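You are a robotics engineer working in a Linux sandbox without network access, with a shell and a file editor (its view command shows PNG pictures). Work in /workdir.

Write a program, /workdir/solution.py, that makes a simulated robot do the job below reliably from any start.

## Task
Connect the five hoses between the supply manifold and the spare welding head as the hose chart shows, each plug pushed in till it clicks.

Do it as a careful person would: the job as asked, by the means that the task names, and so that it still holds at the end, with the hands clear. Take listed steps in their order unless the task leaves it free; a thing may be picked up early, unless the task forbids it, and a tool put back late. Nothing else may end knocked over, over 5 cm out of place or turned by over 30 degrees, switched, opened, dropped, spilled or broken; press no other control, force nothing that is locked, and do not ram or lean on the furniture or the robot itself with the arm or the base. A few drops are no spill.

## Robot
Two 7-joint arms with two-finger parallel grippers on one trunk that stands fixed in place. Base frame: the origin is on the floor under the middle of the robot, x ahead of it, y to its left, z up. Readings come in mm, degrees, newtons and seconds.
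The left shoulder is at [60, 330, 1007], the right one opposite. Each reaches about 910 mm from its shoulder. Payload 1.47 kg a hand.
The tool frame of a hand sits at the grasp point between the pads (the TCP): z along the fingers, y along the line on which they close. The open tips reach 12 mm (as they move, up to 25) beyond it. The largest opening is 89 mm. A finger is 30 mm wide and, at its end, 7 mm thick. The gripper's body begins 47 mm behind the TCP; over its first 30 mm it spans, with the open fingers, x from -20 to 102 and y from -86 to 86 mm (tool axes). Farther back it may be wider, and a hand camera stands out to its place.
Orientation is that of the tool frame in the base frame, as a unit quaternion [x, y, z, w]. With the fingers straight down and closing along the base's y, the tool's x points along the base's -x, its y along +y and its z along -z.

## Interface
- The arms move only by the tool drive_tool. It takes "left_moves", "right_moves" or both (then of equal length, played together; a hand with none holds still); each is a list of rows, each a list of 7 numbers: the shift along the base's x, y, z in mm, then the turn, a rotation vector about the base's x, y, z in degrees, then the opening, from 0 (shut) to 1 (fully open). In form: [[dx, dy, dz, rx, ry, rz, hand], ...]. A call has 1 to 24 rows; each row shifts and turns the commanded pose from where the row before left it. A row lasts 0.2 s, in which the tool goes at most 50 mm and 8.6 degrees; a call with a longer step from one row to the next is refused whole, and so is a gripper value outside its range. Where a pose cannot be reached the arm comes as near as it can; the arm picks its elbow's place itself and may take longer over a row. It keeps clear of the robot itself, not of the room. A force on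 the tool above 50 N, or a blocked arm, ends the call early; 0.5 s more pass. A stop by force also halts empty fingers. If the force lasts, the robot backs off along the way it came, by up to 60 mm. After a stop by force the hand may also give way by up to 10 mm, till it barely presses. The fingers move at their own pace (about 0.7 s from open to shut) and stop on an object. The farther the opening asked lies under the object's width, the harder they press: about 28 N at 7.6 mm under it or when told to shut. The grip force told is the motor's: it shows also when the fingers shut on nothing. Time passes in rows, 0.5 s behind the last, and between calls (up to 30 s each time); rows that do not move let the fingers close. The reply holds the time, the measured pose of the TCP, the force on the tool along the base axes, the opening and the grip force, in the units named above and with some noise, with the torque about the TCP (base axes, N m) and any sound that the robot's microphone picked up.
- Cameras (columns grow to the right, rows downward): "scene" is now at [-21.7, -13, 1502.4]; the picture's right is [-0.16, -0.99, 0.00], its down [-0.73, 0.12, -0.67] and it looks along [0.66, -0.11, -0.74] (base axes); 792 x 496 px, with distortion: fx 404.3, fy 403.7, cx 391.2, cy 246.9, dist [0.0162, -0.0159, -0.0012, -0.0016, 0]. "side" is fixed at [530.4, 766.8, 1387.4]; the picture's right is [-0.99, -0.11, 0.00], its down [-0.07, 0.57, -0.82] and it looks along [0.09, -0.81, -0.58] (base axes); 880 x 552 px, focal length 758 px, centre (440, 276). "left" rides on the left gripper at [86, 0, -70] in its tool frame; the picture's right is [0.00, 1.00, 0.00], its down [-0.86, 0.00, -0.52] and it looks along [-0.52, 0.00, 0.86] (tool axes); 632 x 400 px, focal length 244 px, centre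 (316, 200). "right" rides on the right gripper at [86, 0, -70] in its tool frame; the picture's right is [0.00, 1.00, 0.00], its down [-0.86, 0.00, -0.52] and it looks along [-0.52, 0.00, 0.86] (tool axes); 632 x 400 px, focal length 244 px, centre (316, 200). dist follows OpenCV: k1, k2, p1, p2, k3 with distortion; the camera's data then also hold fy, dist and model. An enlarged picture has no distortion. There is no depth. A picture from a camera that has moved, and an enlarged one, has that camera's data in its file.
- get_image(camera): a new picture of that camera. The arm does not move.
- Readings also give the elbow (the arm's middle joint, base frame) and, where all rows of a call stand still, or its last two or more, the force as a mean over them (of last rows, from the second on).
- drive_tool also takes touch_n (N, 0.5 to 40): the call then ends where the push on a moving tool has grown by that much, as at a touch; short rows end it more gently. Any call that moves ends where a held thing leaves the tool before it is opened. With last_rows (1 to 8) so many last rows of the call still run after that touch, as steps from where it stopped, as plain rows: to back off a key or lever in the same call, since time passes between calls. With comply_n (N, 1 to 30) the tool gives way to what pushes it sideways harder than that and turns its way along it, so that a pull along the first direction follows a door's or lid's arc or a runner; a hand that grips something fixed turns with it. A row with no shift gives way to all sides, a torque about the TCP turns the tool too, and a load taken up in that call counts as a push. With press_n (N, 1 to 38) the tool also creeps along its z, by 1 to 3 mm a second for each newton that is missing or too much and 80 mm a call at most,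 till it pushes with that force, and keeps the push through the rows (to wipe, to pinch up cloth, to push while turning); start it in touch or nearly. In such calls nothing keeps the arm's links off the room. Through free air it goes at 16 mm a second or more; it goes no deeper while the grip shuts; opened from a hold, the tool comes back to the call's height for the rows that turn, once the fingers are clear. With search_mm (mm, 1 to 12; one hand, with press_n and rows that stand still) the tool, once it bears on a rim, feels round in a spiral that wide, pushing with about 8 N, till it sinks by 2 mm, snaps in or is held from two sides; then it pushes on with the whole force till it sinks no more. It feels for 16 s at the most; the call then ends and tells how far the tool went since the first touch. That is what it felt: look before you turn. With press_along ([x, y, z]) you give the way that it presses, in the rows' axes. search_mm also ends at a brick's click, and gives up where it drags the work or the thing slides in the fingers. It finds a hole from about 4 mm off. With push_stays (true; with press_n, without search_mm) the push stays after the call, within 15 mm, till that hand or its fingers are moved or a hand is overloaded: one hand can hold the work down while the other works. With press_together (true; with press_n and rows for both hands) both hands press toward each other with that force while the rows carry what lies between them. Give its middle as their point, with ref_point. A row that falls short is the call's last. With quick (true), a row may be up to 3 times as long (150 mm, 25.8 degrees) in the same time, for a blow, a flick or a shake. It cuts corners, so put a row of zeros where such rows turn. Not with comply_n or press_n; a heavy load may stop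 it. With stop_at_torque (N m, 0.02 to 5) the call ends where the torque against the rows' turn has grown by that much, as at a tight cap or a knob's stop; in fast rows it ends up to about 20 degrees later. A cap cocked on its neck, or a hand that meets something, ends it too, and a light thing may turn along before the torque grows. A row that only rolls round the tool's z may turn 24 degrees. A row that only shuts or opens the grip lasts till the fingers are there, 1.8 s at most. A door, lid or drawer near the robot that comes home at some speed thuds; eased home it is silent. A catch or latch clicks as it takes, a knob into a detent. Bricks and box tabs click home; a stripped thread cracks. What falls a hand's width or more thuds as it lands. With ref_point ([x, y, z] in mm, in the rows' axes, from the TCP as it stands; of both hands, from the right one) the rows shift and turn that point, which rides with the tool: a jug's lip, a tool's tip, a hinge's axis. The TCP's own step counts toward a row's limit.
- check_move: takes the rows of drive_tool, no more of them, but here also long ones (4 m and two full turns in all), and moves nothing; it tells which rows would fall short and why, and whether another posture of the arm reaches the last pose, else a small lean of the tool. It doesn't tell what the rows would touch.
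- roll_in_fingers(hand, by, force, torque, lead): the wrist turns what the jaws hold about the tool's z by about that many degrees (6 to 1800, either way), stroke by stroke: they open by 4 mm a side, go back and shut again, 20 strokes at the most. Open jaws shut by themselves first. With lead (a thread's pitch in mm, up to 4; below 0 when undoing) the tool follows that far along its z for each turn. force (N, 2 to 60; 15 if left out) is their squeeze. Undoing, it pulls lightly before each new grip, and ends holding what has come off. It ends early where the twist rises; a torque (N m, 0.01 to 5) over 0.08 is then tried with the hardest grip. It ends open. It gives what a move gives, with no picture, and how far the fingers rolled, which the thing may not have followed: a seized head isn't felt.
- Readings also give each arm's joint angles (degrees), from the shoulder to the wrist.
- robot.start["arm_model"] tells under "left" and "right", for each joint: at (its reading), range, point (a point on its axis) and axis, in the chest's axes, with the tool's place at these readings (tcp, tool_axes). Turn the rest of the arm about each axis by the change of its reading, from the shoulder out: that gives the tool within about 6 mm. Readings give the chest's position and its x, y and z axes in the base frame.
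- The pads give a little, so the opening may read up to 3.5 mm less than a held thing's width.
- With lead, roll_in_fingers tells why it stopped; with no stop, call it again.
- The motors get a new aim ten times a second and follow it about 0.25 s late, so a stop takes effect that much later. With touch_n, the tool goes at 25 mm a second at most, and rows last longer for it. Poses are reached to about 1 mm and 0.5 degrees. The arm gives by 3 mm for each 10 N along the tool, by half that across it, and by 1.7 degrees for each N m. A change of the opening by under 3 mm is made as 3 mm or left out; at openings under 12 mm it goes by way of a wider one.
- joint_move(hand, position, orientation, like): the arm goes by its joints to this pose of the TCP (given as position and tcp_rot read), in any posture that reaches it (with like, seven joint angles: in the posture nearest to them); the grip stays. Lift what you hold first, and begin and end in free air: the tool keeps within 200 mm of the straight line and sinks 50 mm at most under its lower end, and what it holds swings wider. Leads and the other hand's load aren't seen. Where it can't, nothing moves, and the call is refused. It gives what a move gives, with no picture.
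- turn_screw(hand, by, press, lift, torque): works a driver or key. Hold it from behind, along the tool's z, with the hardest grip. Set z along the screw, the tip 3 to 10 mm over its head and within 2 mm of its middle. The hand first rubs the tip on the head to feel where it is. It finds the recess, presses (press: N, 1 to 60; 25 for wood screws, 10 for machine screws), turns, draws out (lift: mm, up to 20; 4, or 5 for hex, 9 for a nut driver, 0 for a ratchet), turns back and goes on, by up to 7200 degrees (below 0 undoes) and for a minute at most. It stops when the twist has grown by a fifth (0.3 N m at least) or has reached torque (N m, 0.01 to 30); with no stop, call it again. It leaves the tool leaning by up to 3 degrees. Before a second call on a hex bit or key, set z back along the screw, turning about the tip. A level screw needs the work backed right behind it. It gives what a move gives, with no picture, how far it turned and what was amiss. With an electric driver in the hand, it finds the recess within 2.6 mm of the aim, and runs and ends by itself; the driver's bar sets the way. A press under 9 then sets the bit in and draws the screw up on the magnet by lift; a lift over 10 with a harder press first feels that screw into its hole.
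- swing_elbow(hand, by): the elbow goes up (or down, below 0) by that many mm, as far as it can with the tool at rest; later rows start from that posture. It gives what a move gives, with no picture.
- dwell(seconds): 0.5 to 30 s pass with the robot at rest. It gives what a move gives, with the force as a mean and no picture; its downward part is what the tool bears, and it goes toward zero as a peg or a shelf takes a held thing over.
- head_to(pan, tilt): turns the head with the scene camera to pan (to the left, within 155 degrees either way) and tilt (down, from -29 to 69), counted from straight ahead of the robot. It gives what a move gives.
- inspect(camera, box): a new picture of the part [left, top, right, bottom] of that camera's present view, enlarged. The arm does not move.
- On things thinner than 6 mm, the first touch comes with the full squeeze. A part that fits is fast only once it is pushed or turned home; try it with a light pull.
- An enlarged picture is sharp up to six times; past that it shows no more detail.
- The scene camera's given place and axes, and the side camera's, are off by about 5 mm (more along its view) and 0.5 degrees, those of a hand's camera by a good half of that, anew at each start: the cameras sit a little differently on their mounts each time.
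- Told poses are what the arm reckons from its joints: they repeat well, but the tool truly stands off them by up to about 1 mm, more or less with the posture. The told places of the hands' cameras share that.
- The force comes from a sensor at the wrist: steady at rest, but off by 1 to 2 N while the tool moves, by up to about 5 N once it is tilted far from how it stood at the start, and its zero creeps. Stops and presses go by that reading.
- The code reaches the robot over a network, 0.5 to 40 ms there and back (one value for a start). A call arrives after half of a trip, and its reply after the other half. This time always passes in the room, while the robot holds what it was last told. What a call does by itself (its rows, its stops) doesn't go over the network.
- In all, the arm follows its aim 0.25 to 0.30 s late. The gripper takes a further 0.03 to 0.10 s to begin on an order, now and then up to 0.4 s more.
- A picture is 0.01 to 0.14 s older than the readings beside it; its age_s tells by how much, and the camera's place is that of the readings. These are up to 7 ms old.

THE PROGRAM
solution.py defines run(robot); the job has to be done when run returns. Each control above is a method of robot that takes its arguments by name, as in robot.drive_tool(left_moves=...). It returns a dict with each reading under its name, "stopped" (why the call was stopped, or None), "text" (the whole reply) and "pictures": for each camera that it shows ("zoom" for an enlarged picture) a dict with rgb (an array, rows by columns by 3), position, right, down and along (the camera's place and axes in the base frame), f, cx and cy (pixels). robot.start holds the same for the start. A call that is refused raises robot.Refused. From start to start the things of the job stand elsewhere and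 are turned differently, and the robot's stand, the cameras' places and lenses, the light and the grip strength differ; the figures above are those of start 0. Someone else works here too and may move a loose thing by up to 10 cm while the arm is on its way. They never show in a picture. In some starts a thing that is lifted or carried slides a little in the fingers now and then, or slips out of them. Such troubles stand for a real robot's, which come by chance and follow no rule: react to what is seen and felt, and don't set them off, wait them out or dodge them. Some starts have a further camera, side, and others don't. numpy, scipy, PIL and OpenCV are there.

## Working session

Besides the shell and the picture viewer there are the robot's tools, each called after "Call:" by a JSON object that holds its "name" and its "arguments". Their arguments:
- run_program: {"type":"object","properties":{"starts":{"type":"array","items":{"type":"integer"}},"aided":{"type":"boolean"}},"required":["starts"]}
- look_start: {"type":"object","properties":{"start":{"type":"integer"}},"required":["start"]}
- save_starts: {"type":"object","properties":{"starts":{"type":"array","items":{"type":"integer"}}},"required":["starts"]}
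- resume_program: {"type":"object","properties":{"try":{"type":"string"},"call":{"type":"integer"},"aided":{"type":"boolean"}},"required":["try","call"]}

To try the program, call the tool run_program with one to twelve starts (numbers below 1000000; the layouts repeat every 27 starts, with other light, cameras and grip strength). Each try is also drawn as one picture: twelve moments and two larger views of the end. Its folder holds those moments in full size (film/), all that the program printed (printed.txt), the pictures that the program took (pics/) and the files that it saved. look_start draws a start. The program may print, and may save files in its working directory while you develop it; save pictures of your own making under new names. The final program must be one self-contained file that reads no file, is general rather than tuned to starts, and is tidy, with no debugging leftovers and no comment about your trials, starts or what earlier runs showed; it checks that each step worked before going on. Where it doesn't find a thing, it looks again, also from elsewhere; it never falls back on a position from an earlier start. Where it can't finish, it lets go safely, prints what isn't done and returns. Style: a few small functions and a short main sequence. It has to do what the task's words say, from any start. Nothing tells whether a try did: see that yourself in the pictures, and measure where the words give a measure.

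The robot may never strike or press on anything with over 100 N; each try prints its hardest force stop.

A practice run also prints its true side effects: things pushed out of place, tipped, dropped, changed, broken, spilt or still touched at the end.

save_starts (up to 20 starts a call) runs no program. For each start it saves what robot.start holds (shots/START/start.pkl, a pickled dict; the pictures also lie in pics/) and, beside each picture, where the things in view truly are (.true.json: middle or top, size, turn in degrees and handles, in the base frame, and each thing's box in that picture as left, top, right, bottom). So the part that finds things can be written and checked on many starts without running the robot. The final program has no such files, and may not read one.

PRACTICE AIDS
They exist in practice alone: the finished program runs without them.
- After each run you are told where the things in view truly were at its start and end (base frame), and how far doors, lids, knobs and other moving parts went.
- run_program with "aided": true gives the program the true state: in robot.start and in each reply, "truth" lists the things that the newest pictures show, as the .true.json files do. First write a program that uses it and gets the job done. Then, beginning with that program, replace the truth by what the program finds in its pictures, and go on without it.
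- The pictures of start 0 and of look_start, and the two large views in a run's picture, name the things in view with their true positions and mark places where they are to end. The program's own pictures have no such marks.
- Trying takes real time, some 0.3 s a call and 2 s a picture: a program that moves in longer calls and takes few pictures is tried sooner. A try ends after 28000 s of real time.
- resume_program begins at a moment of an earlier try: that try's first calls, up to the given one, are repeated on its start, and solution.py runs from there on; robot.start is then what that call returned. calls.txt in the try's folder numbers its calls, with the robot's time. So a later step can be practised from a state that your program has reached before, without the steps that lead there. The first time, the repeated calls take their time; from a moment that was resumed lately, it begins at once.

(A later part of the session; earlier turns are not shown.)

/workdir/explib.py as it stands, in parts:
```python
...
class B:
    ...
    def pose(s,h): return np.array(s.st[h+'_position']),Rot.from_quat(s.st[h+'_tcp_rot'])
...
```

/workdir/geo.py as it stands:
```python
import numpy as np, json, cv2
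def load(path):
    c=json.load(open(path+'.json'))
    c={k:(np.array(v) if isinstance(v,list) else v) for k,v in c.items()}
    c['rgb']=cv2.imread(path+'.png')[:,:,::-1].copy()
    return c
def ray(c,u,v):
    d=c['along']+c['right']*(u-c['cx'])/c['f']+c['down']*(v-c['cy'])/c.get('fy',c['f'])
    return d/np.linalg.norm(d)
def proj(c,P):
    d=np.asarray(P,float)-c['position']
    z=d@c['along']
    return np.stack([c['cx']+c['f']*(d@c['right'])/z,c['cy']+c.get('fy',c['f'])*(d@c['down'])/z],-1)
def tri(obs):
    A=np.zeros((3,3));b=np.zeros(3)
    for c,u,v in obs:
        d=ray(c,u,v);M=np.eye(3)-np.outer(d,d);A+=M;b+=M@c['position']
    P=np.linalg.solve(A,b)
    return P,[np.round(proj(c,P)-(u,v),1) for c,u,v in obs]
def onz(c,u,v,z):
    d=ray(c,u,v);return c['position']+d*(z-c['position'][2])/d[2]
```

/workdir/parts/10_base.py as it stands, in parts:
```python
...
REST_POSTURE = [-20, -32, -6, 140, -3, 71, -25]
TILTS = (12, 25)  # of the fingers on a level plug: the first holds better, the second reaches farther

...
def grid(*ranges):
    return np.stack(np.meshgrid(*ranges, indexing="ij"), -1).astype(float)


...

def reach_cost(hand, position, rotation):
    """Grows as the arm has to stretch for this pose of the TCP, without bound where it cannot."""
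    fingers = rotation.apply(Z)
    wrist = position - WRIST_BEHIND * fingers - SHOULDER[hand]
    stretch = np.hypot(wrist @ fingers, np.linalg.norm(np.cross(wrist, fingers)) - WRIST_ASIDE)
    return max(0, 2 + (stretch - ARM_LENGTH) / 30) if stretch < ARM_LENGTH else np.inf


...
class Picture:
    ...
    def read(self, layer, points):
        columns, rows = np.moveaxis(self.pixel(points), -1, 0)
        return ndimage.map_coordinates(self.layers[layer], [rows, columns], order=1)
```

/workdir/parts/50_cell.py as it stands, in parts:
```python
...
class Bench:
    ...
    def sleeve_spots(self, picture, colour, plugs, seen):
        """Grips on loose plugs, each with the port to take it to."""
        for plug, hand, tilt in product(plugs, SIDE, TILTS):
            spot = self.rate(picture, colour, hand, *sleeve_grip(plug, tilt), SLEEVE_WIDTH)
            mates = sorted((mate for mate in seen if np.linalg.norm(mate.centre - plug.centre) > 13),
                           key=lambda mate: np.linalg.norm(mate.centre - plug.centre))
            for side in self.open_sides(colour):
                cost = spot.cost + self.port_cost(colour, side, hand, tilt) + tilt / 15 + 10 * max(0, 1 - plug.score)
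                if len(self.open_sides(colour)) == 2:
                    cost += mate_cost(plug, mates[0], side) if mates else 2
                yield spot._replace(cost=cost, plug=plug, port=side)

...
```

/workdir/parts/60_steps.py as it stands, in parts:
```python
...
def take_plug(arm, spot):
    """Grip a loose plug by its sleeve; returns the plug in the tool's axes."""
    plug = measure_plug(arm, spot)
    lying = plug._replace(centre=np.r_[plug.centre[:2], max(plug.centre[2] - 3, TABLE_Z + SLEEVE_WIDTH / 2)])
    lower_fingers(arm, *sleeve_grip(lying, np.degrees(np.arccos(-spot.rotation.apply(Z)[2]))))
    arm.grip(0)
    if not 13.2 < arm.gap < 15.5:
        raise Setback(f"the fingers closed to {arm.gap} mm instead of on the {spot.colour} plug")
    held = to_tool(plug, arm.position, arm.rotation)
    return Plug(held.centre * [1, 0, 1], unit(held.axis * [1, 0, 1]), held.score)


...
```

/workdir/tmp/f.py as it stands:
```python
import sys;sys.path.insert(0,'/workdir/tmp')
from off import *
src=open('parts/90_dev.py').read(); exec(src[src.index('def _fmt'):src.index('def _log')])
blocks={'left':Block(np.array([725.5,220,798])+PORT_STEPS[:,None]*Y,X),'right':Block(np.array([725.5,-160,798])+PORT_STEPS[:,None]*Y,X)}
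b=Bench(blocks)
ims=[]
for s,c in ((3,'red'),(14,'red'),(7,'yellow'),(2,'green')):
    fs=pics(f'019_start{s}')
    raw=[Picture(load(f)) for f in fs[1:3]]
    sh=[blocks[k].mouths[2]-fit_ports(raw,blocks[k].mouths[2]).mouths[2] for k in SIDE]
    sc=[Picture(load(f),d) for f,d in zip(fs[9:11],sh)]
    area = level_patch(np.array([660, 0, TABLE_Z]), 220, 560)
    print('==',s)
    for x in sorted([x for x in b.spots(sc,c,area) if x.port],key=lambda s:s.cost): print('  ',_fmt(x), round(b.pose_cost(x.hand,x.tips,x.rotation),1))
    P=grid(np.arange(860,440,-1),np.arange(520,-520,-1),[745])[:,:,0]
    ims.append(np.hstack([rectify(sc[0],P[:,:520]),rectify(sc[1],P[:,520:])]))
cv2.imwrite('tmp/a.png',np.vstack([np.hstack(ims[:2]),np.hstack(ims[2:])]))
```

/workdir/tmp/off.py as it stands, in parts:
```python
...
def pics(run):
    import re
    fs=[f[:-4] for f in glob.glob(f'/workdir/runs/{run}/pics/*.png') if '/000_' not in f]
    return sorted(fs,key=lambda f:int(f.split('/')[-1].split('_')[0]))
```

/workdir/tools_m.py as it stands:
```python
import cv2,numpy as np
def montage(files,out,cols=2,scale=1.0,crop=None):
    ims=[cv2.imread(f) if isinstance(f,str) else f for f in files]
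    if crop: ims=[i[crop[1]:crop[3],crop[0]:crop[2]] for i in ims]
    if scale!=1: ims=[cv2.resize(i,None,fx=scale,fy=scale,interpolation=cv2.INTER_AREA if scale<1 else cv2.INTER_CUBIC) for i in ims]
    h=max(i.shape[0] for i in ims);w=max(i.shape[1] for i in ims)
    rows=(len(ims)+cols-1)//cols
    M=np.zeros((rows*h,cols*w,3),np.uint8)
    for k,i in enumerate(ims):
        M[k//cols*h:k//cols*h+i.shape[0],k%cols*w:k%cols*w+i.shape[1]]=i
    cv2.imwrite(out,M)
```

View /workdir/tmp/a.png

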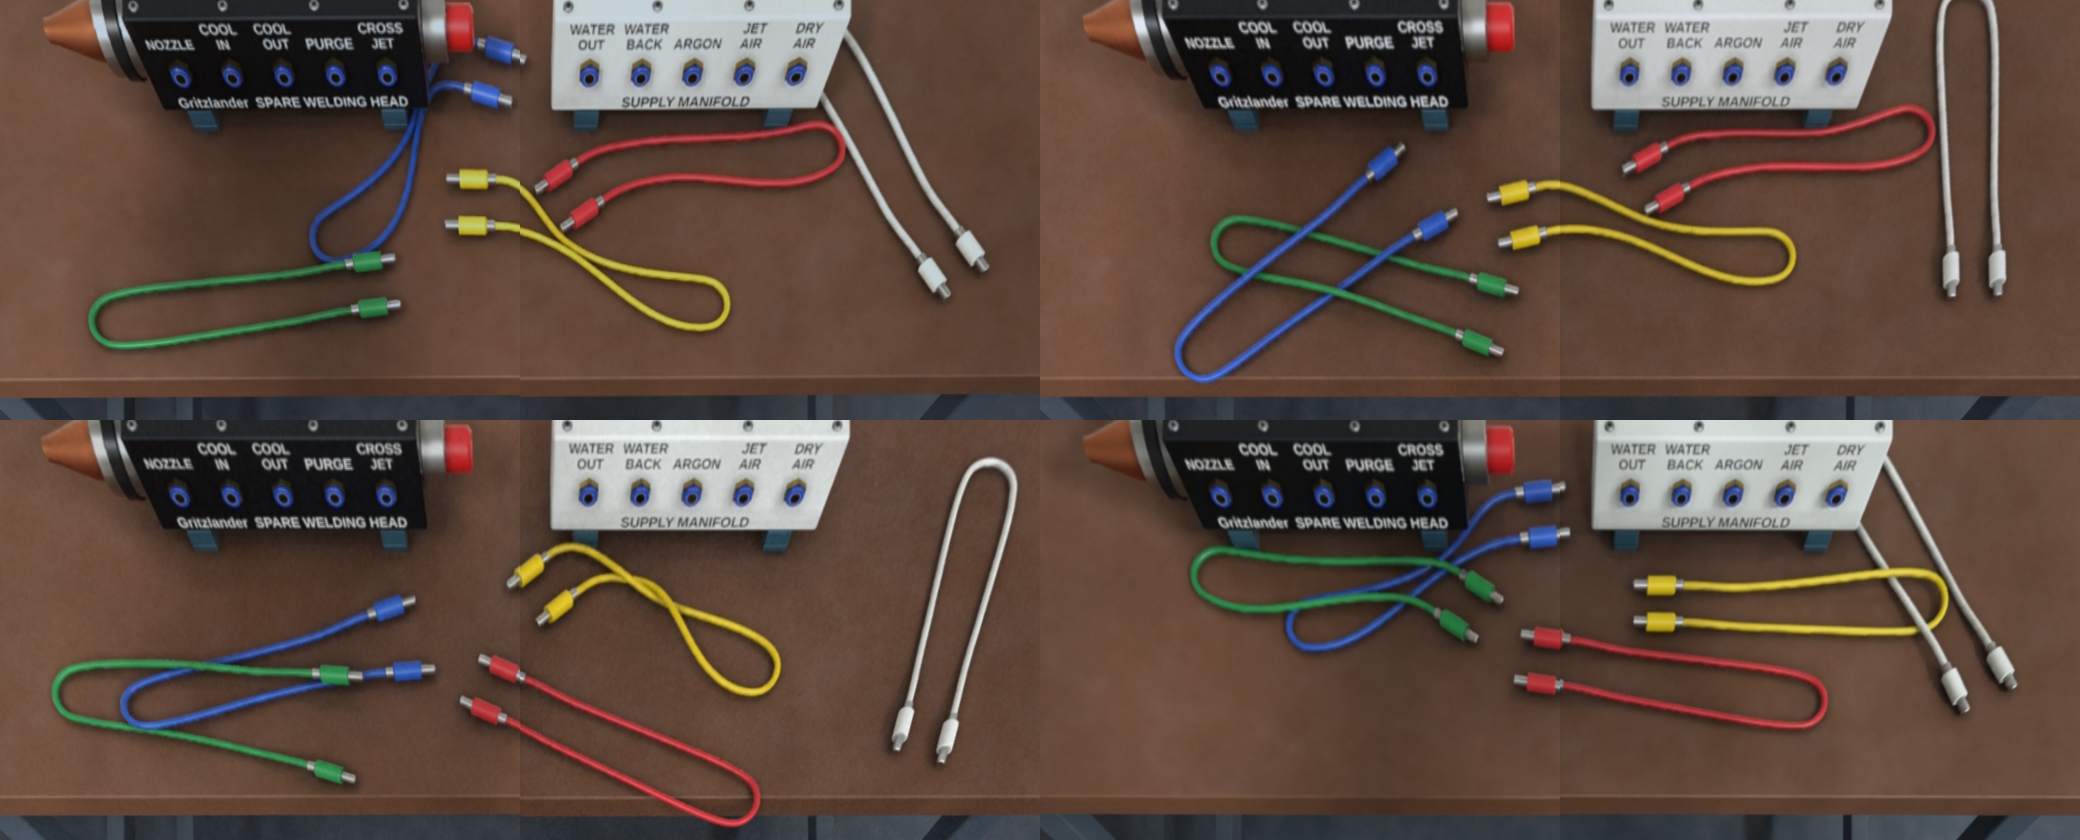

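```bash
cd /workdir && cat > tmp/ed.py <<'E'
def sub(f,a,b):
    s=open(f).read(); assert a in s,(f,a); open(f,'w').write(s.replace(a,b))
B='parts/10_base.py';P='parts/20_ports.py';G='parts/30_plugs.py';A='parts/40_arm.py';C='parts/50_cell.py';S='parts/60_steps.py';D='parts/90_dev.py'
E
python3 - <<'E'
exec(open('tmp/ed.py').read())
sub(B,'TILTS = (12, 25)  # of the fingers on a level plug: the first holds better, the second reaches farther','TILTS = (12, 0, 25)  # of the fingers on a level plug: the first is the best, the last reaches farthest')
sub(C,'tilt / 15 +','abs(tilt - TILTS[0]) / 10 +')
sub(S,"np.degrees(np.arccos(-spot.rotation.apply(Z)[2]))","np.degrees(np.arcsin(spot.rotation.apply(X)[2]))")
E
./build.sh; python3 tmp/f.py
```

```text
877 solution.py
== 3
   Spot(10.1 red right->right [648. -69.] az128 tilt12 Plug([646. -66. 747.] yaw127.5 pitch0.0 1.05)) 0.3
   Spot(11.2 red right->right [648. -69.] az128 tilt0 Plug([646. -66. 747.] yaw127.5 pitch0.0 1.05)) 0.0
== 14
== 7
== 2
   Spot(10.5 green left->left [656. 109.] az-120 tilt0 Plug([654. 106. 747.] yaw-120.0 pitch0.0 1.05)) 0.0
```

Call:
{"name": "run_program", "arguments": {"starts": [2,3,4,7,8,14], "aided": true}}

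```text
start 2: the program ran to its end; ended at 1127 s after 467 calls; force stops 0; side effects: white hose a on the floor; white hose b on the floor; picture: runs/023_start2/film.png
truly, at the start (base frame, mm): blue hose middle [700.0, 157.0, 744.0]; blue hose plug middle [788.0, 16.0, 747.0], turned 5.0 degrees; blue hose plug middle [742.0, 11.0, 747.0], turned -173.0 degrees; red hose middle [594.0, -140.0, 744.0]; red hose plug middle [595.0, 25.0, 747.0], turned 117.0 degrees; red hose plug middle [641.0, 18.0, 747.0], turned 60.0 degrees; green hose middle [698.0, 242.0, 746.0]; green hose plug middle [688.0, 74.0, 747.0], turned -3.0 degrees; green hose plug middle [649.0, 100.0, 747.0], turned 125.0 degrees; yellow hose middle [675.0, -256.0, 745.0]; yellow hose plug middle [655.0, -93.0, 747.0], turned -1.0 degrees; yellow hose plug middle [692.0, -93.0, 747.0], turned 0.0 degrees; white hose middle [739.0, -340.0, 744.0]; white hose plug middle [608.0, -442.0, 747.0], turned 124.0 degrees; white hose plug middle [585.0, -395.0, 747.0], turned 26.0 degrees
truly, at the end (base frame, mm): blue hose middle [597.0, 165.0, 774.0]; blue hose plug middle [751.0, 81.0, 748.0], turned -147.0 degrees; blue hose plug middle [718.0, 268.0, 798.0], turned -74.0 degrees; red hose middle [583.0, 53.0, 766.0]; red hose plug middle [718.0, 220.0, 798.0], turned -71.0 degrees; red hose plug middle [718.0, -112.0, 798.0], turned 81.0 degrees; green hose middle [625.0, 73.0, 784.0]; green hose plug middle [718.0, 315.0, 798.0], turned -68.0 degrees; green hose plug middle [718.0, -159.0, 798.0], turned 88.0 degrees; yellow hose middle [582.0, -35.0, 769.0]; yellow hose plug middle [717.0, 124.0, 798.0], turned 89.0 degrees; yellow hose plug middle [718.0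, -208.0, 798.0], turned 87.0 degrees; white hose middle [636.0, 145.0, 4.0]; white hose plug middle [422.0, 207.0, 8.0], turned -32.0 degrees; white hose plug middle [666.0, -78.0, 8.0], turned 143.0 degrees
END calls 467 clock 1127.0 real 2170

start 3: the program ran to its end; ended at 952 s after 425 calls; force stops 2, the hardest at 70 N; side effects: none; picture: runs/023_start3/film.png
truly, at the start (base frame, mm): blue hose middle [701.0, 126.0, 744.0]; blue hose plug middle [803.0, 14.0, 747.0], turned -19.0 degrees; blue hose plug middle [759.0, 28.0, 747.0], turned 163.0 degrees; red hose middle [702.0, -197.0, 744.0]; red hose plug middle [641.0, -57.0, 747.0], turned -147.0 degrees; red hose plug middle [679.0, -31.0, 747.0], turned 38.0 degrees; green hose middle [554.0, 305.0, 744.0]; green hose plug middle [597.0, 146.0, 747.0], turned -35.0 degrees; green hose plug middle [551.0, 141.0, 747.0], turned -127.0 degrees; yellow hose middle [596.0, -90.0, 744.0]; yellow hose plug middle [631.0, 55.0, 747.0], turned 177.0 degrees; yellow hose plug middle [677.0, 54.0, 747.0], turned 1.0 degrees; white hose middle [729.0, -350.0, 744.0]; white hose plug middle [602.0, -452.0, 747.0], turned -74.0 degrees; white hose plug middle [576.0, -414.0, 747.0], turned -86.0 degrees
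truly, at the end (base frame, mm): blue hose middle [650.0, 166.0, 744.0]; blue hose plug middle [719.0, 41.0, 747.0], turned 126.0 degrees; blue hose plug middle [702.0, 58.0, 747.0], turned -29.0 degrees; red hose middle [575.0, -52.0, 764.0]; red hose plug middle [718.0, -112.0, 798.0], turned 81.0 degrees; red hose plug middle [636.0, -210.0, 747.0], turned 50.0 degrees; green hose middle [561.0, 51.0, 755.0]; green hose plug middle [572.0, 326.0, 747.0], turned -23.0 degrees; green hose plug middle [716.0, -159.0, 798.0], turned -91.0 degrees; yellow hose middle [591.0, -25.0, 766.0]; yellow hose plug middle [718.0, 124.0, 798.0], turned 87.0 degrees; yellow hose plug middle [717.0, -207.0, 798.0], turned -89.0 degrees; white hose middle [636.0, -43.0, 787.0]; white hose plug middle [717.0, 171.0, 798.0], turned 97.0 degrees; white hose plug middle [718.0, -255.0, 798.0], turned -92.0 degrees
END calls 425 clock 951.8 real 1766

start 4: the program ran to its end; ended at 1070 s after 475 calls; force stops 1, the hardest at 91 N; side effects: none; picture: runs/023_start4/film.png
truly, at the start (base frame, mm): blue hose middle [659.0, 76.0, 763.0]; blue hose plug middle [735.0, 35.0, 747.0], turned -27.0 degrees; blue hose plug middle [693.0, 58.0, 750.0], turned -38.0 degrees; red hose middle [695.0, -221.0, 744.0]; red hose plug middle [629.0, -72.0, 747.0], turned -172.0 degrees; red hose plug middle [672.0, -55.0, 747.0], turned 175.0 degrees; green hose middle [665.0, 181.0, 744.0]; green hose plug middle [609.0, 26.0, 747.0], turned 154.0 degrees; green hose plug middle [568.0, 48.0, 747.0], turned -28.0 degrees; yellow hose middle [494.0, -171.0, 739.0]; yellow hose plug middle [539.0, -13.0, 747.0], turned -27.0 degrees; yellow hose plug middle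 [581.0, -32.0, 747.0], turned -25.0 degrees; white hose middle [739.0, -390.0, 744.0]; white hose plug middle [585.0, -448.0, 747.0], turned 136.0 degrees; white hose plug middle [575.0, -404.0, 747.0], turned -109.0 degrees
truly, at the end (base frame, mm): blue hose middle [601.0, 99.0, 775.0]; blue hose plug middle [647.0, -44.0, 747.0], turned -63.0 degrees; blue hose plug middle [718.0, 268.0, 798.0], turned 91.0 degrees; red hose middle [632.0, -310.0, 744.0]; red hose plug middle [636.0, -150.0, 747.0], turned -2.0 degrees; red hose plug middle [674.0, -147.0, 747.0], turned -2.0 degrees; green hose middle [618.0, 83.0, 776.0]; green hose plug middle [718.0, 315.0, 798.0], turned -87.0 degrees; green hose plug middle [711.0, -158.0, 798.0], turned 76.0 degrees; yellow hose middle [583.0, -43.0, 765.0]; yellow hose plug middle [718.0, 124.0, 798.0], turned -85.0 degrees; yellow hose plug middle [716.0, -208.0, 798.0], turned -81.0 degrees; white hose middle [597.0, -57.0, 774.0]; white hose plug middle [710.0, 170.0, 797.0], turned -81.0 degrees; white hose plug middle [715.0, -255.0, 798.0], turned -91.0 degrees
END calls 475 clock 1070.4 real 2260

start 7: the program ran to its end; ended at 1012 s after 438 calls; force stops 1, the hardest at 64 N; side effects: none; picture: runs/023_start7/film.png
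truly, at the start (base frame, mm): blue hose middle [601.0, 273.0, 745.0]; blue hose plug middle [671.0, 125.0, 747.0], turned -161.0 degrees; blue hose plug middle [607.0, 106.0, 747.0], turned -175.0 degrees; red hose middle [524.0, -118.0, 743.0]; red hose plug middle [568.0, 41.0, 747.0], turned -24.0 degrees; red hose plug middle [610.0, 22.0, 747.0], turned -24.0 degrees; green hose middle [576.0, 341.0, 746.0]; green hose plug middle [597.0, 177.0, 753.0], turned -9.0 degrees; green hose plug middle [503.0, 184.0, 747.0], turned -18.0 degrees; yellow hose middle [664.0, -151.0, 747.0]; yellow hose plug middle [667.0, -33.0, 747.0], turned 53.0 degrees; yellow hose plug middle [703.0, -4.0, 747.0], turned 38.0 degrees; white hose middle [697.0, -444.0, 744.0]; white hose plug middle [534.0, -423.0, 747.0], turned 115.0 degrees; white hose plug middle [546.0, -379.0, 747.0], turned -143.0 degrees
truly, at the end (base frame, mm): blue hose middle [629.0, 428.0, 744.0]; blue hose plug middle [717.0, 293.0, 747.0], turned -154.0 degrees; blue hose plug middle [706.0, 282.0, 747.0], turned 35.0 degrees; red hose middle [583.0, 54.0, 769.0]; red hose plug middle [718.0, 220.0, 798.0], turned -68.0 degrees; red hose plug middle [717.0, -112.0, 798.0], turned -43.0 degrees; green hose middle [521.0, -82.0, 753.0]; green hose plug middle [535.0, 140.0, 748.0], turned -29.0 degrees; green hose plug middle [718.0, -160.0, 798.0], turned -94.0 degrees; yellow hose middle [639.0, -31.0, 782.0]; yellow hose plug middle [718.0, 124.0, 798.0], turned -98.0 degrees; yellow hose plug middle [718.0, -208.0, 798.0], turned -92.0 degrees; white hose middle [598.0, -44.0, 777.0]; white hose plug middle [716.0, 171.0, 798.0], turned 92.0 degrees; white hose plug middle [711.0, -253.0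, 797.0], turned 78.0 degrees
END calls 438 clock 1012.3 real 1976

start 8: the program ran to its end; ended at 1310 s after 508 calls; force stops 0; side effects: none; picture: runs/023_start8/film.png
truly, at the start (base frame, mm): blue hose middle [691.0, 295.0, 769.0]; blue hose plug middle [685.0, 135.0, 747.0], turned -16.0 degrees; blue hose plug middle [640.0, 147.0, 747.0], turned -16.0 degrees; red hose middle [526.0, -129.0, 744.0]; red hose plug middle [545.0, 35.0, 747.0], turned -12.0 degrees; red hose plug middle [589.0, 23.0, 747.0], turned -2.0 degrees; green hose middle [624.0, 332.0, 744.0]; green hose plug middle [583.0, 172.0, 747.0], turned 170.0 degrees; green hose plug middle [540.0, 190.0, 747.0], turned -117.0 degrees; yellow hose middle [681.0, -100.0, 744.0]; yellow hose plug middle [651.0, 62.0, 747.0], turned 42.0 degrees; yellow hose plug middle [697.0, 63.0, 747.0], turned 145.0 degrees; white hose middle [771.0, -376.0, 744.0]; white hose plug middle [630.0, -460.0, 747.0], turned 153.0 degrees; white hose plug middle [612.0, -418.0, 747.0], turned -104.0 degrees
truly, at the end (base frame, mm): blue hose middle [586.0, 75.0, 778.0]; blue hose plug middle [718.0, 268.0, 798.0], turned -88.0 degrees; blue hose plug middle [718.0, -64.0, 798.0], turned -89.0 degrees; red hose middle [583.0, 53.0, 768.0]; red hose plug middle [718.0, 220.0, 798.0], turned -28.0 degrees; red hose plug middle [718.0, -112.0, 798.0], turned 85.0 degrees; green hose middle [624.0, 76.0, 780.0]; green hose plug middle [717.0, 315.0, 798.0], turned -86.0 degrees; green hose plug middle [717.0, -159.0, 798.0], turned -91.0 degrees; yellow hose middle [589.0, -23.0, 773.0]; yellow hose plug middle [717.0, 124.0, 798.0], turned -82.0 degrees; yellow hose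 plug middle [718.0, -207.0, 798.0], turned 85.0 degrees; white hose middle [529.0, -189.0, 756.0]; white hose plug middle [587.0, 6.0, 765.0], turned -53.0 degrees; white hose plug middle [718.0, -256.0, 798.0], turned -72.0 degrees
END calls 508 clock 1309.6 real 2670

start 14: the program ran to its end; ended at 1117 s after 499 calls; force stops 0; side effects: none; picture: runs/023_start14/film.png
truly, at the start (base frame, mm): blue hose middle [568.0, 277.0, 746.0]; blue hose plug middle [698.0, 172.0, 747.0], turned 75.0 degrees; blue hose plug middle [635.0, 122.0, 747.0], turned 72.0 degrees; red hose middle [714.0, -246.0, 744.0]; red hose plug middle [656.0, -102.0, 747.0], turned -152.0 degrees; red hose plug middle [696.0, -80.0, 747.0], turned 33.0 degrees; green hose middle [591.0, 225.0, 745.0]; green hose plug middle [572.0, 62.0, 747.0], turned 164.0 degrees; green hose plug middle [513.0, 76.0, 747.0], turned 69.0 degrees; yellow hose middle [625.0, -109.0, 744.0]; yellow hose plug middle [619.0, 42.0, 747.0], turned -168.0 degrees; yellow hose plug middle [663.0, 53.0, 747.0], turned 16.0 degrees; white hose middle [744.0, -408.0, 744.0]; white hose plug middle [582.0, -435.0, 747.0], turned -119.0 degrees; white hose plug middle [581.0, -390.0, 747.0], turned 126.0 degrees
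truly, at the end (base frame, mm): blue hose middle [610.0, 108.0, 772.0]; blue hose plug middle [718.0, 268.0, 798.0], turned -103.0 degrees; blue hose plug middle [718.0, -64.0, 798.0], turned 28.0 degrees; red hose middle [525.0, 120.0, 758.0]; red hose plug middle [711.0, 219.0, 797.0], turned 87.0 degrees; red hose plug middle [539.0, -117.0, 747.0], turned 27.0 degrees; green hose middle [629.0, 79.0, 770.0]; green hose plug middle [718.0, 315.0, 798.0], turned -85.0 degrees; green hose plug middle [717.0, -159.0, 798.0], turned -90.0 degrees; yellow hose middle [591.0, -235.0, 744.0]; yellow hose plug middle [591.0, -85.0, 747.0], turned 12.0 degrees; yellow hose plug middle [606.0, -68.0, 747.0], turned -166.0 degrees; white hose middle [604.0, -51.0, 770.0]; white hose plug middle [711.0, 170.0, 797.0], turned -72.0 degrees; white hose plug middle [718.0, -256.0, 798.0], turned -81.0 degrees
END calls 499 clock 1117.5 real 2096
```

```bash
cd /workdir; cat > tmp/ov.sh <<'E'
#!/bin/bash
# overview of a run log
grep -v '^      \.' runs/$1/log.txt | grep -v 'camera_error\|fit_ports\|take_plug\|recheck_plug\|not done' | sed -e 's/pitch0.0 //; s/ 747\. *\]/]/; s/the commanded pose.*//; s/the force on the tool changed by as much as was asked/TOUCH/; s/stops so far.*//' | awk '/fit_sleeve/{ if ($0 ~ /ERR \[ *-?[0-2]\.[0-9]* +-?[0-2]\.[0-9]* +-?[0-2]\./) next } {print}' | cut -c1-170
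E
chmod +x tmp/ov.sh; for s in 2 3; do echo "=== $s"; tmp/ov.sh 023_start$s; done
```

```text
=== 2
  #26 t34 best_spot -> Spot(1.9 red left->left [596.  16.] az83 tilt12 Plug([596.  20.] yaw82.5 1.05)) 
  #28 t39 confirm_spot -> Spot(3.0 red left->left [595.  17.] az83 tilt12 Plug([595.5  20.4] yaw82.5 1.05)) 
  #47 t92 push_home -> True 
  #52 t99 best_spot -> Spot(6.4 red right->right [649.  70.] az-30 tilt12 Plug([652.  68.] yaw-30.0 1.05)) 
  #54 t105 confirm_spot -> Spot(8.5 red right->right [650.  68.] az-30 tilt12 Plug([652.8  65.8] yaw-30.0 1.05)) 
setback: something lies under the right hand
  #66 t124 best_spot -> Spot(9.4 red right->right [649.  70.] az-30 tilt12 Plug([652.  68.] yaw-30.0 1.05)) 
  #68 t129 confirm_spot -> Spot(11.9 red right->right [650.  68.] az-30 tilt12 Plug([652.8  65.8] yaw-30.0 1.05)) 
setback: something lies under the right hand
  #80 t147 best_spot -> Spot(10.2 red left->DRAG [560. 122.] az-30 tilt0 None) 
  #82 t151 confirm_spot -> Spot(13.0 red left->DRAG [586. 106.] az-30 tilt0 Plug([652.  68.] yaw-30.0 1.05)) 
  #82 t151 open_place -> [[544.  58. 740.], az-30] 
  #97 t181 best_spot -> Spot(3.8 red right->right [594.   5.] az-53 tilt12 Plug([596.   2.] yaw-52.5 1.05)) 
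  #99 t186 confirm_spot -> Spot(5.1 red right->right [596.   4.] az-53 tilt12 Plug([597.8   0.9] yaw-52.5 1.05)) 
  #119 t237 push_home -> True 
  #124 t246 best_spot -> Spot(8.7 yellow right->DRAG [ 656. -172.] az82 tilt0 None) 
  #126 t250 confirm_spot -> Spot(11.3 yellow right->DRAG [ 654. -206.] az90 tilt0 Plug([ 656. -104. ] yaw90.0 0.73)) 
  #126 t250 open_place -> [[ 588. -222.  740.], az90] 
  #140 t279 best_spot -> Spot(2.6 yellow right->left [ 578. -116.] az98 tilt12 Plug([ 578. -112. ] yaw97.5 1.04)) 
  #142 t283 confirm_spot -> Spot(5.3 yellow right->left [ 579. -117.] az98 tilt12 Plug([ 578.5 -113.6 ] yaw97.5 1.05)) 
  #155 t326 SOUND ['heard: thud, thud, thud']
  #162 t337 push_home -> True 
  #169 t350 best_spot -> Spot(12.0 yellow left->DRAG [486. 134.] az0 tilt0 None) 
  #171 t353 confirm_spot -> Spot(15.7 yellow left->DRAG [516. 128.] az-8 tilt0 None) 
  #171 t353 open_place -> [[570.  60. 740.], az-8] 
  #183 t380 SOUND ['heard: thud']
  #185 t380 best_spot -> Spot(12.0 yellow left->left [707. 125.] az-0 tilt12 Plug([710.9 124.7 797.3] yaw-0.0 pitch-0.0 1.00)) 
  #189 t395 SOUND ['heard: pop']
  #202 t460 push_home -> True 
  #207 t467 best_spot -> Spot(0.0 yellow right->right [584. -95.] az-53 tilt12 Plug([586. -98.] yaw-52.5 1.05)) 
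  #209 t471 confirm_spot -> Spot(3.0 yellow right->right [582. -92.] az-53 tilt12 Plug([583.8 -95.1] yaw-52.5 1.05)) 
  #228 t521 push_home -> True 
  #233 t529 best_spot -> Spot(11.9 blue left->DRAG [634. 240.] az-90 tilt0 None) 
  #235 t533 confirm_spot -> Spot(17.0 blue left->DRAG [634. 242.] az-90 tilt0 None) 
  #235 t533 open_place -> [[570. 240. 740.], az-90] 
  #250 t566 best_spot -> Spot(2.2 green left->right [607. 123.] az-135 tilt12 Plug([604. 120.] yaw-135.0 1.04)) 
  #252 t570 confirm_spot -> Spot(3.6 green left->left [675.  86.] az-128 tilt0 Plug([672.6  82.6] yaw-127.5 1.05)) 
  #272 t627 push_home -> True 
  #277 t634 best_spot -> Spot(12.0 green left->DRAG [490. 114.] az172 tilt0 None) 
  #279 t637 confirm_spot -> Spot(17.9 green left->DRAG [566.  98.] az0 tilt0 None) 
  #279 t637 open_place -> [[630.  20. 740.], az0] 
setback: something lies under the left hand
  #287 t652 best_spot -> Spot(12.0 green left->left [707. 317.] az-0 tilt12 Plug([711.  316.7 797.3] yaw-0.0 pitch-0.0 1.00)) 
  #291 t664 SOUND ['heard: pop']
  #307 t743 push_home -> True 
  #313 t752 best_spot -> Spot(4.6 green right->right [548. -28.] az-98 tilt12 Plug([548. -32.] yaw-97.5 1.04)) 
  #315 t756 confirm_spot -> Spot(9.0 green right->right [542. -29.] az-90 tilt12 Plug([542.5 -32.4] yaw-90.0 1.01)) 
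setback: something lies under the right hand
  #327 t776 best_spot -> Spot(8.7 green right->right [548. -26.] az-98 tilt12 Plug([548. -30.] yaw-97.5 1.05)) 
  #329 t780 confirm_spot -> Spot(10.2 green right->DRAG [522.  52.] az120 tilt0 Plug([542.5 -30.4] yaw-90.0 1.00)) 
  #329 t780 open_place -> [[557.88  43.84 740.  ], az165] 
  #341 t811 SOUND ['heard: thud']
  #344 t815 best_spot -> Spot(8.9 green right->right [ 538. -107.] az-120 tilt12 Plug([ 536. -110. ] yaw-120.0 1.05)) 
  #346 t820 confirm_spot -> Spot(10.8 green right->right [ 535. -105.] az-112 tilt12 Plug([ 533.8 -108.8 ] yaw-112.5 1.05)) 
setback: something lies under the right hand
  #358 t842 best_spot -> Spot(12.0 green left->left [707. 317.] az-0 tilt12 Plug([711.  316.7 797.3] yaw-0.0 pitch-0.0 1.00)) 
  #362 t854 SOUND ['heard: pop']
  #377 t929 push_home -> True 
  #382 t936 best_spot -> Spot(3.0 green right->right [566. -62.] az-98 tilt12 Plug([566. -66.] yaw-97.5 1.05)) 
  #384 t941 confirm_spot -> Spot(4.1 green right->right [562. -63.] az-90 tilt12 Plug([562.5 -66.4] yaw-90.0 1.02)) 
  #398 t978 fit_sleeve -> Plug([ 676.9 -159.7  793.8] yaw-0.6 pitch0.1 0.83) ERR [-0.1 -0.7 -3.1] tilt 92
  #403 t988 push_home -> True 
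  #409 t996 best_spot -> Spot(13.3 blue left->DRAG [592. 190.] az-53 tilt0 None) 
  #411 t999 confirm_spot -> Spot(16.7 blue left->DRAG [572. 218.] az-68 tilt0 None) 
  #411 t999 open_place -> [[570. 320. 740.], az-68] 
  #425 t1027 best_spot -> Spot(17.4 blue left->DRAG [576. 304.] az-60 tilt0 None) 
  #427 t1030 confirm_spot -> Spot(18.3 blue left->DRAG [596. 270.] az-53 tilt0 None) 
  #427 t1030 open_place -> [[570. 200. 740.], az-53] 
  #441 t1056 best_spot -> Spot(5.9 blue left->right [655.  60.] az-75 tilt12 Plug([656.  56.] yaw-75.0 1.05)) 
  #443 t1060 confirm_spot -> Spot(7.1 blue left->left [658.  57.] az-75 tilt12 Plug([659.   53.5] yaw-75.0 1.05)) 
  #463 t1118 push_home -> True 
END calls 467 clock 1127.0 real 2170
=== 3
  #26 t34 best_spot -> Spot(4.7 green left->right [552. 150.] az-83 tilt12 Plug([552. 146.] yaw-82.5 1.05)) 
  #28 t37 confirm_spot -> Spot(5.2 green left->right [551. 149.] az-83 tilt12 Plug([551.5 145.6] yaw-82.5 1.05)) 
  #48 t93 push_home -> True 
  #54 t103 best_spot -> Spot(2.1 green left->left [698.  74.] az38 tilt25 Plug([700.  76.] yaw37.5 0.92)) 
  #56 t108 confirm_spot -> Spot(4.3 green left->left [690.  73.] az38 tilt25 Plug([691.9  74.4] yaw37.5 1.04)) 
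  #77 t162 push_home -> True 
  #83 t170 best_spot -> Spot(8.0 yellow right->right [674.  38.] az90 tilt12 Plug([674.  42.] yaw90.0 1.05)) 
  #85 t174 confirm_spot -> Spot(2.3 yellow right->left [638.  37.] az83 tilt12 Plug([638.   40.3] yaw82.5 1.03)) 
  #104 t222 push_home -> True 
  #110 t231 best_spot -> Spot(11.1 yellow left->DRAG [544. 192.] az-22 tilt0 None) 
  #112 t234 confirm_spot -> Spot(13.0 yellow left->DRAG [532. 108.] az-30 tilt0 None) 
  #112 t234 open_place -> [[570.   0. 740.], az-30] 
  #127 t266 best_spot -> Spot(12.0 yellow left->left [708. 124.] az-0 tilt12 Plug([712.1 123.7 798.9] yaw-0.0 pitch-0.0 1.00)) 
  #131 t278 SOUND ['heard: pop']
  #144 t342 push_home -> True 
  #149 t349 best_spot -> Spot(0.0 yellow right->right [583. -42.] az-38 tilt12 Plug([586. -44.] yaw-37.5 1.04)) 
  #151 t354 confirm_spot -> Spot(3.0 yellow right->right [580. -39.] az-45 tilt12 Plug([583.1 -41.8] yaw-45.0 1.03)) 
  #171 t410 push_home -> True 
  #176 t416 best_spot -> Spot(2.5 white right->right [ 591. -408.] az-142 tilt12 Plug([ 588. -410. ] yaw-142.5 1.05)) 
  #178 t420 confirm_spot -> Spot(3.8 white right->right [ 588. -408.] az-142 tilt12 Plug([ 584.9 -409.8 ] yaw-142.5 1.05)) 
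  #193 t463 fit_sleeve -> Plug([ 671.9 -255.7  794. ] yaw0.6 1.00) ERR [-5.1 -0.6 -4. ] tilt 90
  #199 t479 push_home -> True 
  #204 t486 best_spot -> Spot(2.4 white right->left [ 636. -375.] az-60 tilt12 Plug([ 638. -378. ] yaw-60.0 1.05)) 
  #206 t489 confirm_spot -> Spot(5.4 white right->left [ 632. -372.] az-60 tilt12 Plug([ 634.2 -374.8 ] yaw-60.0 1.05)) 
  #210 t494 fit_sleeve -> Plug([ 636.2 -378.8 ] yaw-57.4 pitch-0.5 0.90) ERR [ 3.4 -3.8 -0. ] tilt 90
  #222 t544 fit_sleeve -> Plug([672.4 172.  797.8] yaw-0.1 pitch0.1 0.83) ERR [-0.6  2.  -3.2] tilt 93
  #228 t558 push_home -> True 
  #234 t567 best_spot -> Spot(12.1 blue left->DRAG [596. 158.] az-75 tilt0 None) 
setback: no place to grip the blue hose where it was seen
  #241 t575 best_spot -> Spot(14.1 red right->DRAG [ 680. -290.] az97 tilt15 None) 
  #243 t579 confirm_spot -> Spot(19.2 red right->DRAG [ 678. -292.] az97 tilt15 None) 
  #243 t579 open_place -> [[ 630.   -340.    745.51], az97] 
  #258 t612 best_spot -> Spot(13.2 red right->DRAG [ 636. -288.] az-105 tilt0 None) 
  #260 t615 confirm_spot -> Spot(17.2 red right->DRAG [ 630. -324.] az90 tilt0 None) 
  #260 t615 open_place -> [[ 570. -320.  740.], az90] 
  #274 t642 best_spot -> Spot(15.5 red right->DRAG [ 612. -226.] az60 tilt0 None) 
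  #276 t645 confirm_spot -> Spot(18.8 red right->DRAG [ 596. -258.] az68 tilt0 None) 
  #276 t645 open_place -> [[ 570. -180.  740.], az68] 
  #291 t676 best_spot -> Spot(7.3 red left->left [591. -36.] az105 tilt0 Plug([590. -32.] yaw105.0 0.98)) 
  #293 t680 confirm_spot -> Spot(13.2 red left->left [588. -31.] az105 tilt12 Plug([587.  -27.9] yaw105.0 0.99)) 
setback: something lies under the left hand
  #305 t700 best_spot -> Spot(9.5 red left->left [583. -36.] az105 tilt12 Plug([582. -32.] yaw105.0 1.05)) 
setback: no place to grip the red hose where it was seen
  #312 t709 best_spot -> Spot(12.5 red left->left [583. -36.] az105 tilt12 Plug([582. -32.] yaw105.0 1.05)) 
setback: no place to grip the red hose where it was seen
  #319 t720 best_spot -> Spot(15.5 red left->left [583. -36.] az105 tilt12 Plug([582. -32.] yaw105.0 1.05)) 
setback: no place to grip the red hose where it was seen
  #326 t731 best_spot -> Spot(18.4 red left->left [583. -36.] az105 tilt12 Plug([582. -32.] yaw105.0 1.05)) 
  #328 t736 confirm_spot -> Spot(22.5 red left->DRAG [ 587. -144.] az75 tilt0 None) 
  #328 t736 open_place -> [[570.  20. 740.], az75] 
setback: the left hand did not arrive (stopped in row 14 (left hand): TOUCH; 
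  #345 t779 best_spot -> Spot(16.6 blue left->DRAG [618. 192.] az8 tilt0 None) 
  #347 t783 confirm_spot -> Spot(19.3 blue left->DRAG [648. 174.] az-45 tilt8 None) 
  #347 t783 open_place -> [[610.  240.  743.4], az-45] 
  #361 t808 best_spot -> Spot(19.3 red right->right [587. -35.] az112 tilt12 Plug([586. -32.] yaw112.5 0.98)) 
  #362 t812 SOUND ['heard: pop', '
  #363 t812 confirm_spot -> Spot(24.1 red right->DRAG [ 585. -177.] az68 tilt0 None) 
  #363 t812 open_place -> [[ 590. -340.  740.], az68] 
  #378 t846 best_spot -> Spot(12.8 red right->left [ 603. -195.] az105 tilt25 Plug([ 602. -192. ] yaw105.0 1.05)) 
  #380 t849 confirm_spot -> Spot(13.6 red right->right [ 602. -194.] az105 tilt12 Plug([ 600.7 -190.5 ] yaw105.0 1.05)) 
  #399 t898 push_home -> True 
  #404 t906 best_spot -> Spot(12.0 red left->DRAG [498. -80.] az-30 tilt0 None) 
  #406 t910 confirm_spot -> Spot(14.7 red left->DRAG [528. -98.] az-38 tilt0 None) 
  #406 t910 open_place -> [[610.  20. 740.], az-38] 
  #420 t941 best_spot -> Spot(2.9 red left->left [ 634. -204.] az-38 tilt25 Plug([ 636. -206. ] yaw-37.5 1.04)) 
setback: no place to grip the red hose where it was seen
END calls 425 clock 951.8 real 1766
```

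View /workdir/runs/023_start2/film.png

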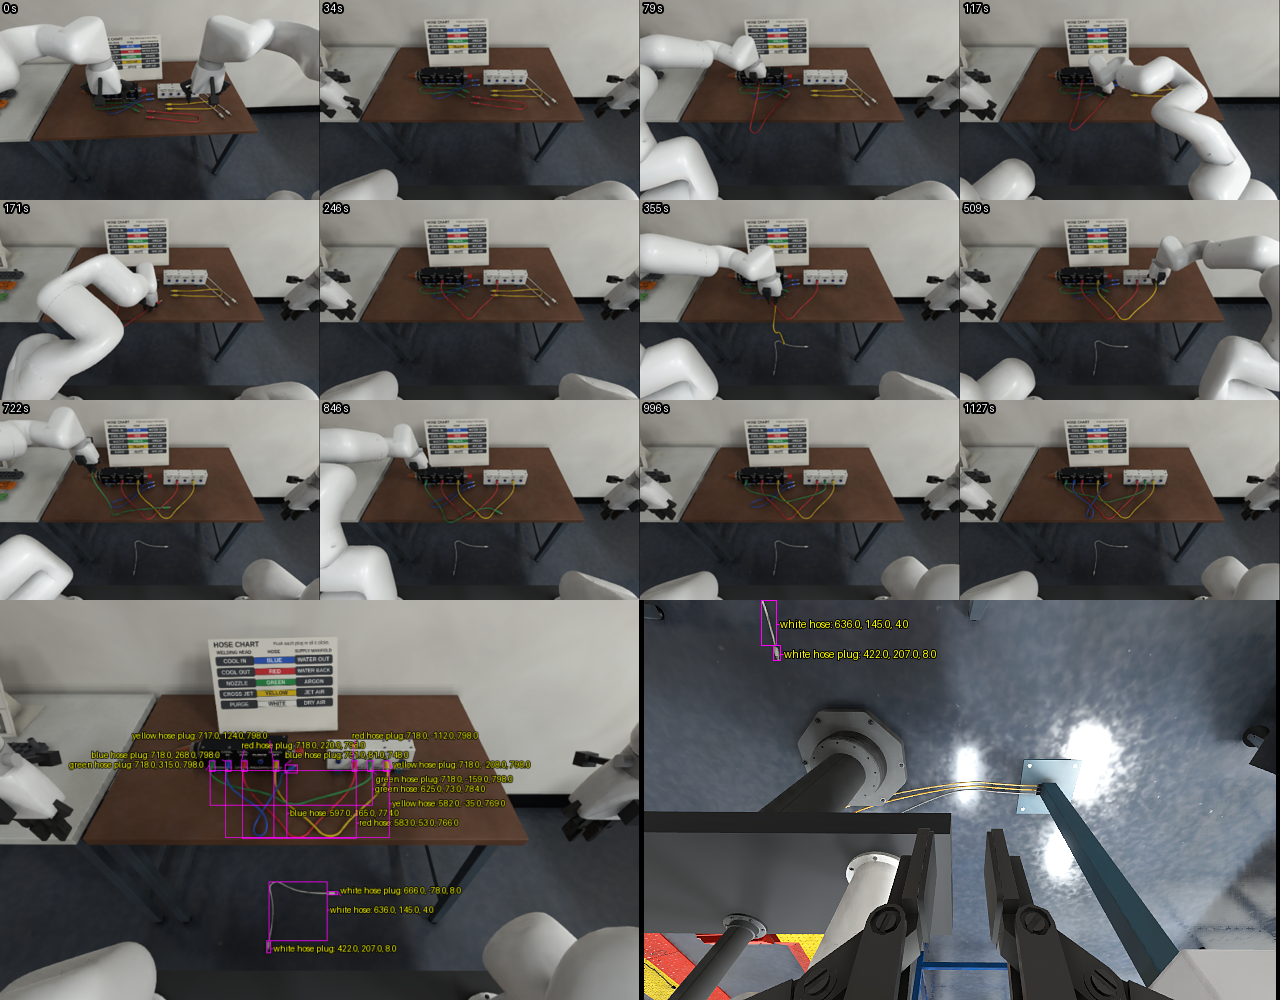

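```bash
cd /workdir && cat > tmp/seq.py <<'E'
import sys,re;sys.path.insert(0,'/workdir/tmp')
from off import *
run=sys.argv[1]; lo=int(sys.argv[2]) if len(sys.argv)>2 else 0; hi=int(sys.argv[3]) if len(sys.argv)>3 else 99
cols=int(sys.argv[4]) if len(sys.argv)>4 else 3
fs=pics(run); L=open(f'runs/{run}/log.txt').read().split('\n')
B=[np.array(re.search(r'\[(.*?)\]',l).group(1).split(),float) for l in L if 'fit_ports -> Block' in l]
sh=[B[0]-B[1],B[2]-B[3]] if len(B)>=4 else [0,0]
k=1900/cols/1040
P=grid(np.arange(830,400,-1/k),np.arange(520,-520,-1/k),[745])[:,:,0];h=P.shape[1]//2
def raw(f,d):
    c=load(f);ax=np.array([c['right'],c['down'],c['along']]);o=np.array(c['position'])+d
    return c,ax,o
def rect(f,d,Q):
    c,ax,o=raw(f,d);l=(Q-o)@ax.T;uv=(np.array([c['cx'],c['cy']])-.5+c['f']*l[...,:2]/l[...,2:]).astype(np.float32)
    return cv2.remap(cv2.GaussianBlur(np.asarray(c['rgb'])[...,::-1].copy(),(0,0),.6),uv[...,0],uv[...,1],cv2.INTER_LINEAR)
ims=[];last=[]
for l in L:
    m=re.search(r'inspect scene p(\d+)',l)
    if m: last=last[-1:]+[int(m.group(1))]
    if 'best_spot' in l: ims.append([last,l,''])
    elif ims and ('confirm_spot' in l): ims[-1][1]=l
    elif ims and (l.startswith('setback') or 'SOUND' in l): ims[-1][2]+=re.sub(r"setback: |.*heard: |the |'.*",'',l)[:34]+';'
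out=[]
for i,(p,l,e) in enumerate(ims):
    if not lo<=i<hi: continue
    im=np.hstack([rect(fs[p[0]],sh[0],P[:,:h]),rect(fs[p[1]],sh[1],P[:,h:])])
    im=np.clip(im*1.25,0,255).astype(np.uint8)
    m=re.search(r'#(\d+).*Spot\((\S+ \S+ \S+) \[ *(\S+) +(\S+) *\]',l)
    if m:
        cv2.circle(im,(int((520-float(m.group(4)))*k),int((830-float(m.group(3)))*k)),9,(255,0,255),1)
        cv2.putText(im,f'{i} #{m.group(1)} {m.group(2)} {e}',(3,im.shape[0]-5),0,.42,(255,255,255),1,cv2.LINE_AA)
    out.append(im)
out+=[out[0]*0]*(-len(out)%cols)
cv2.imwrite('tmp/a.png',np.vstack([np.hstack(out[i:i+cols]) for i in range(0,len(out),cols)]))
E
rm -f tmp/a.png; python3 tmp/seq.py 023_start2 0 21
```

```text
(no output)
```

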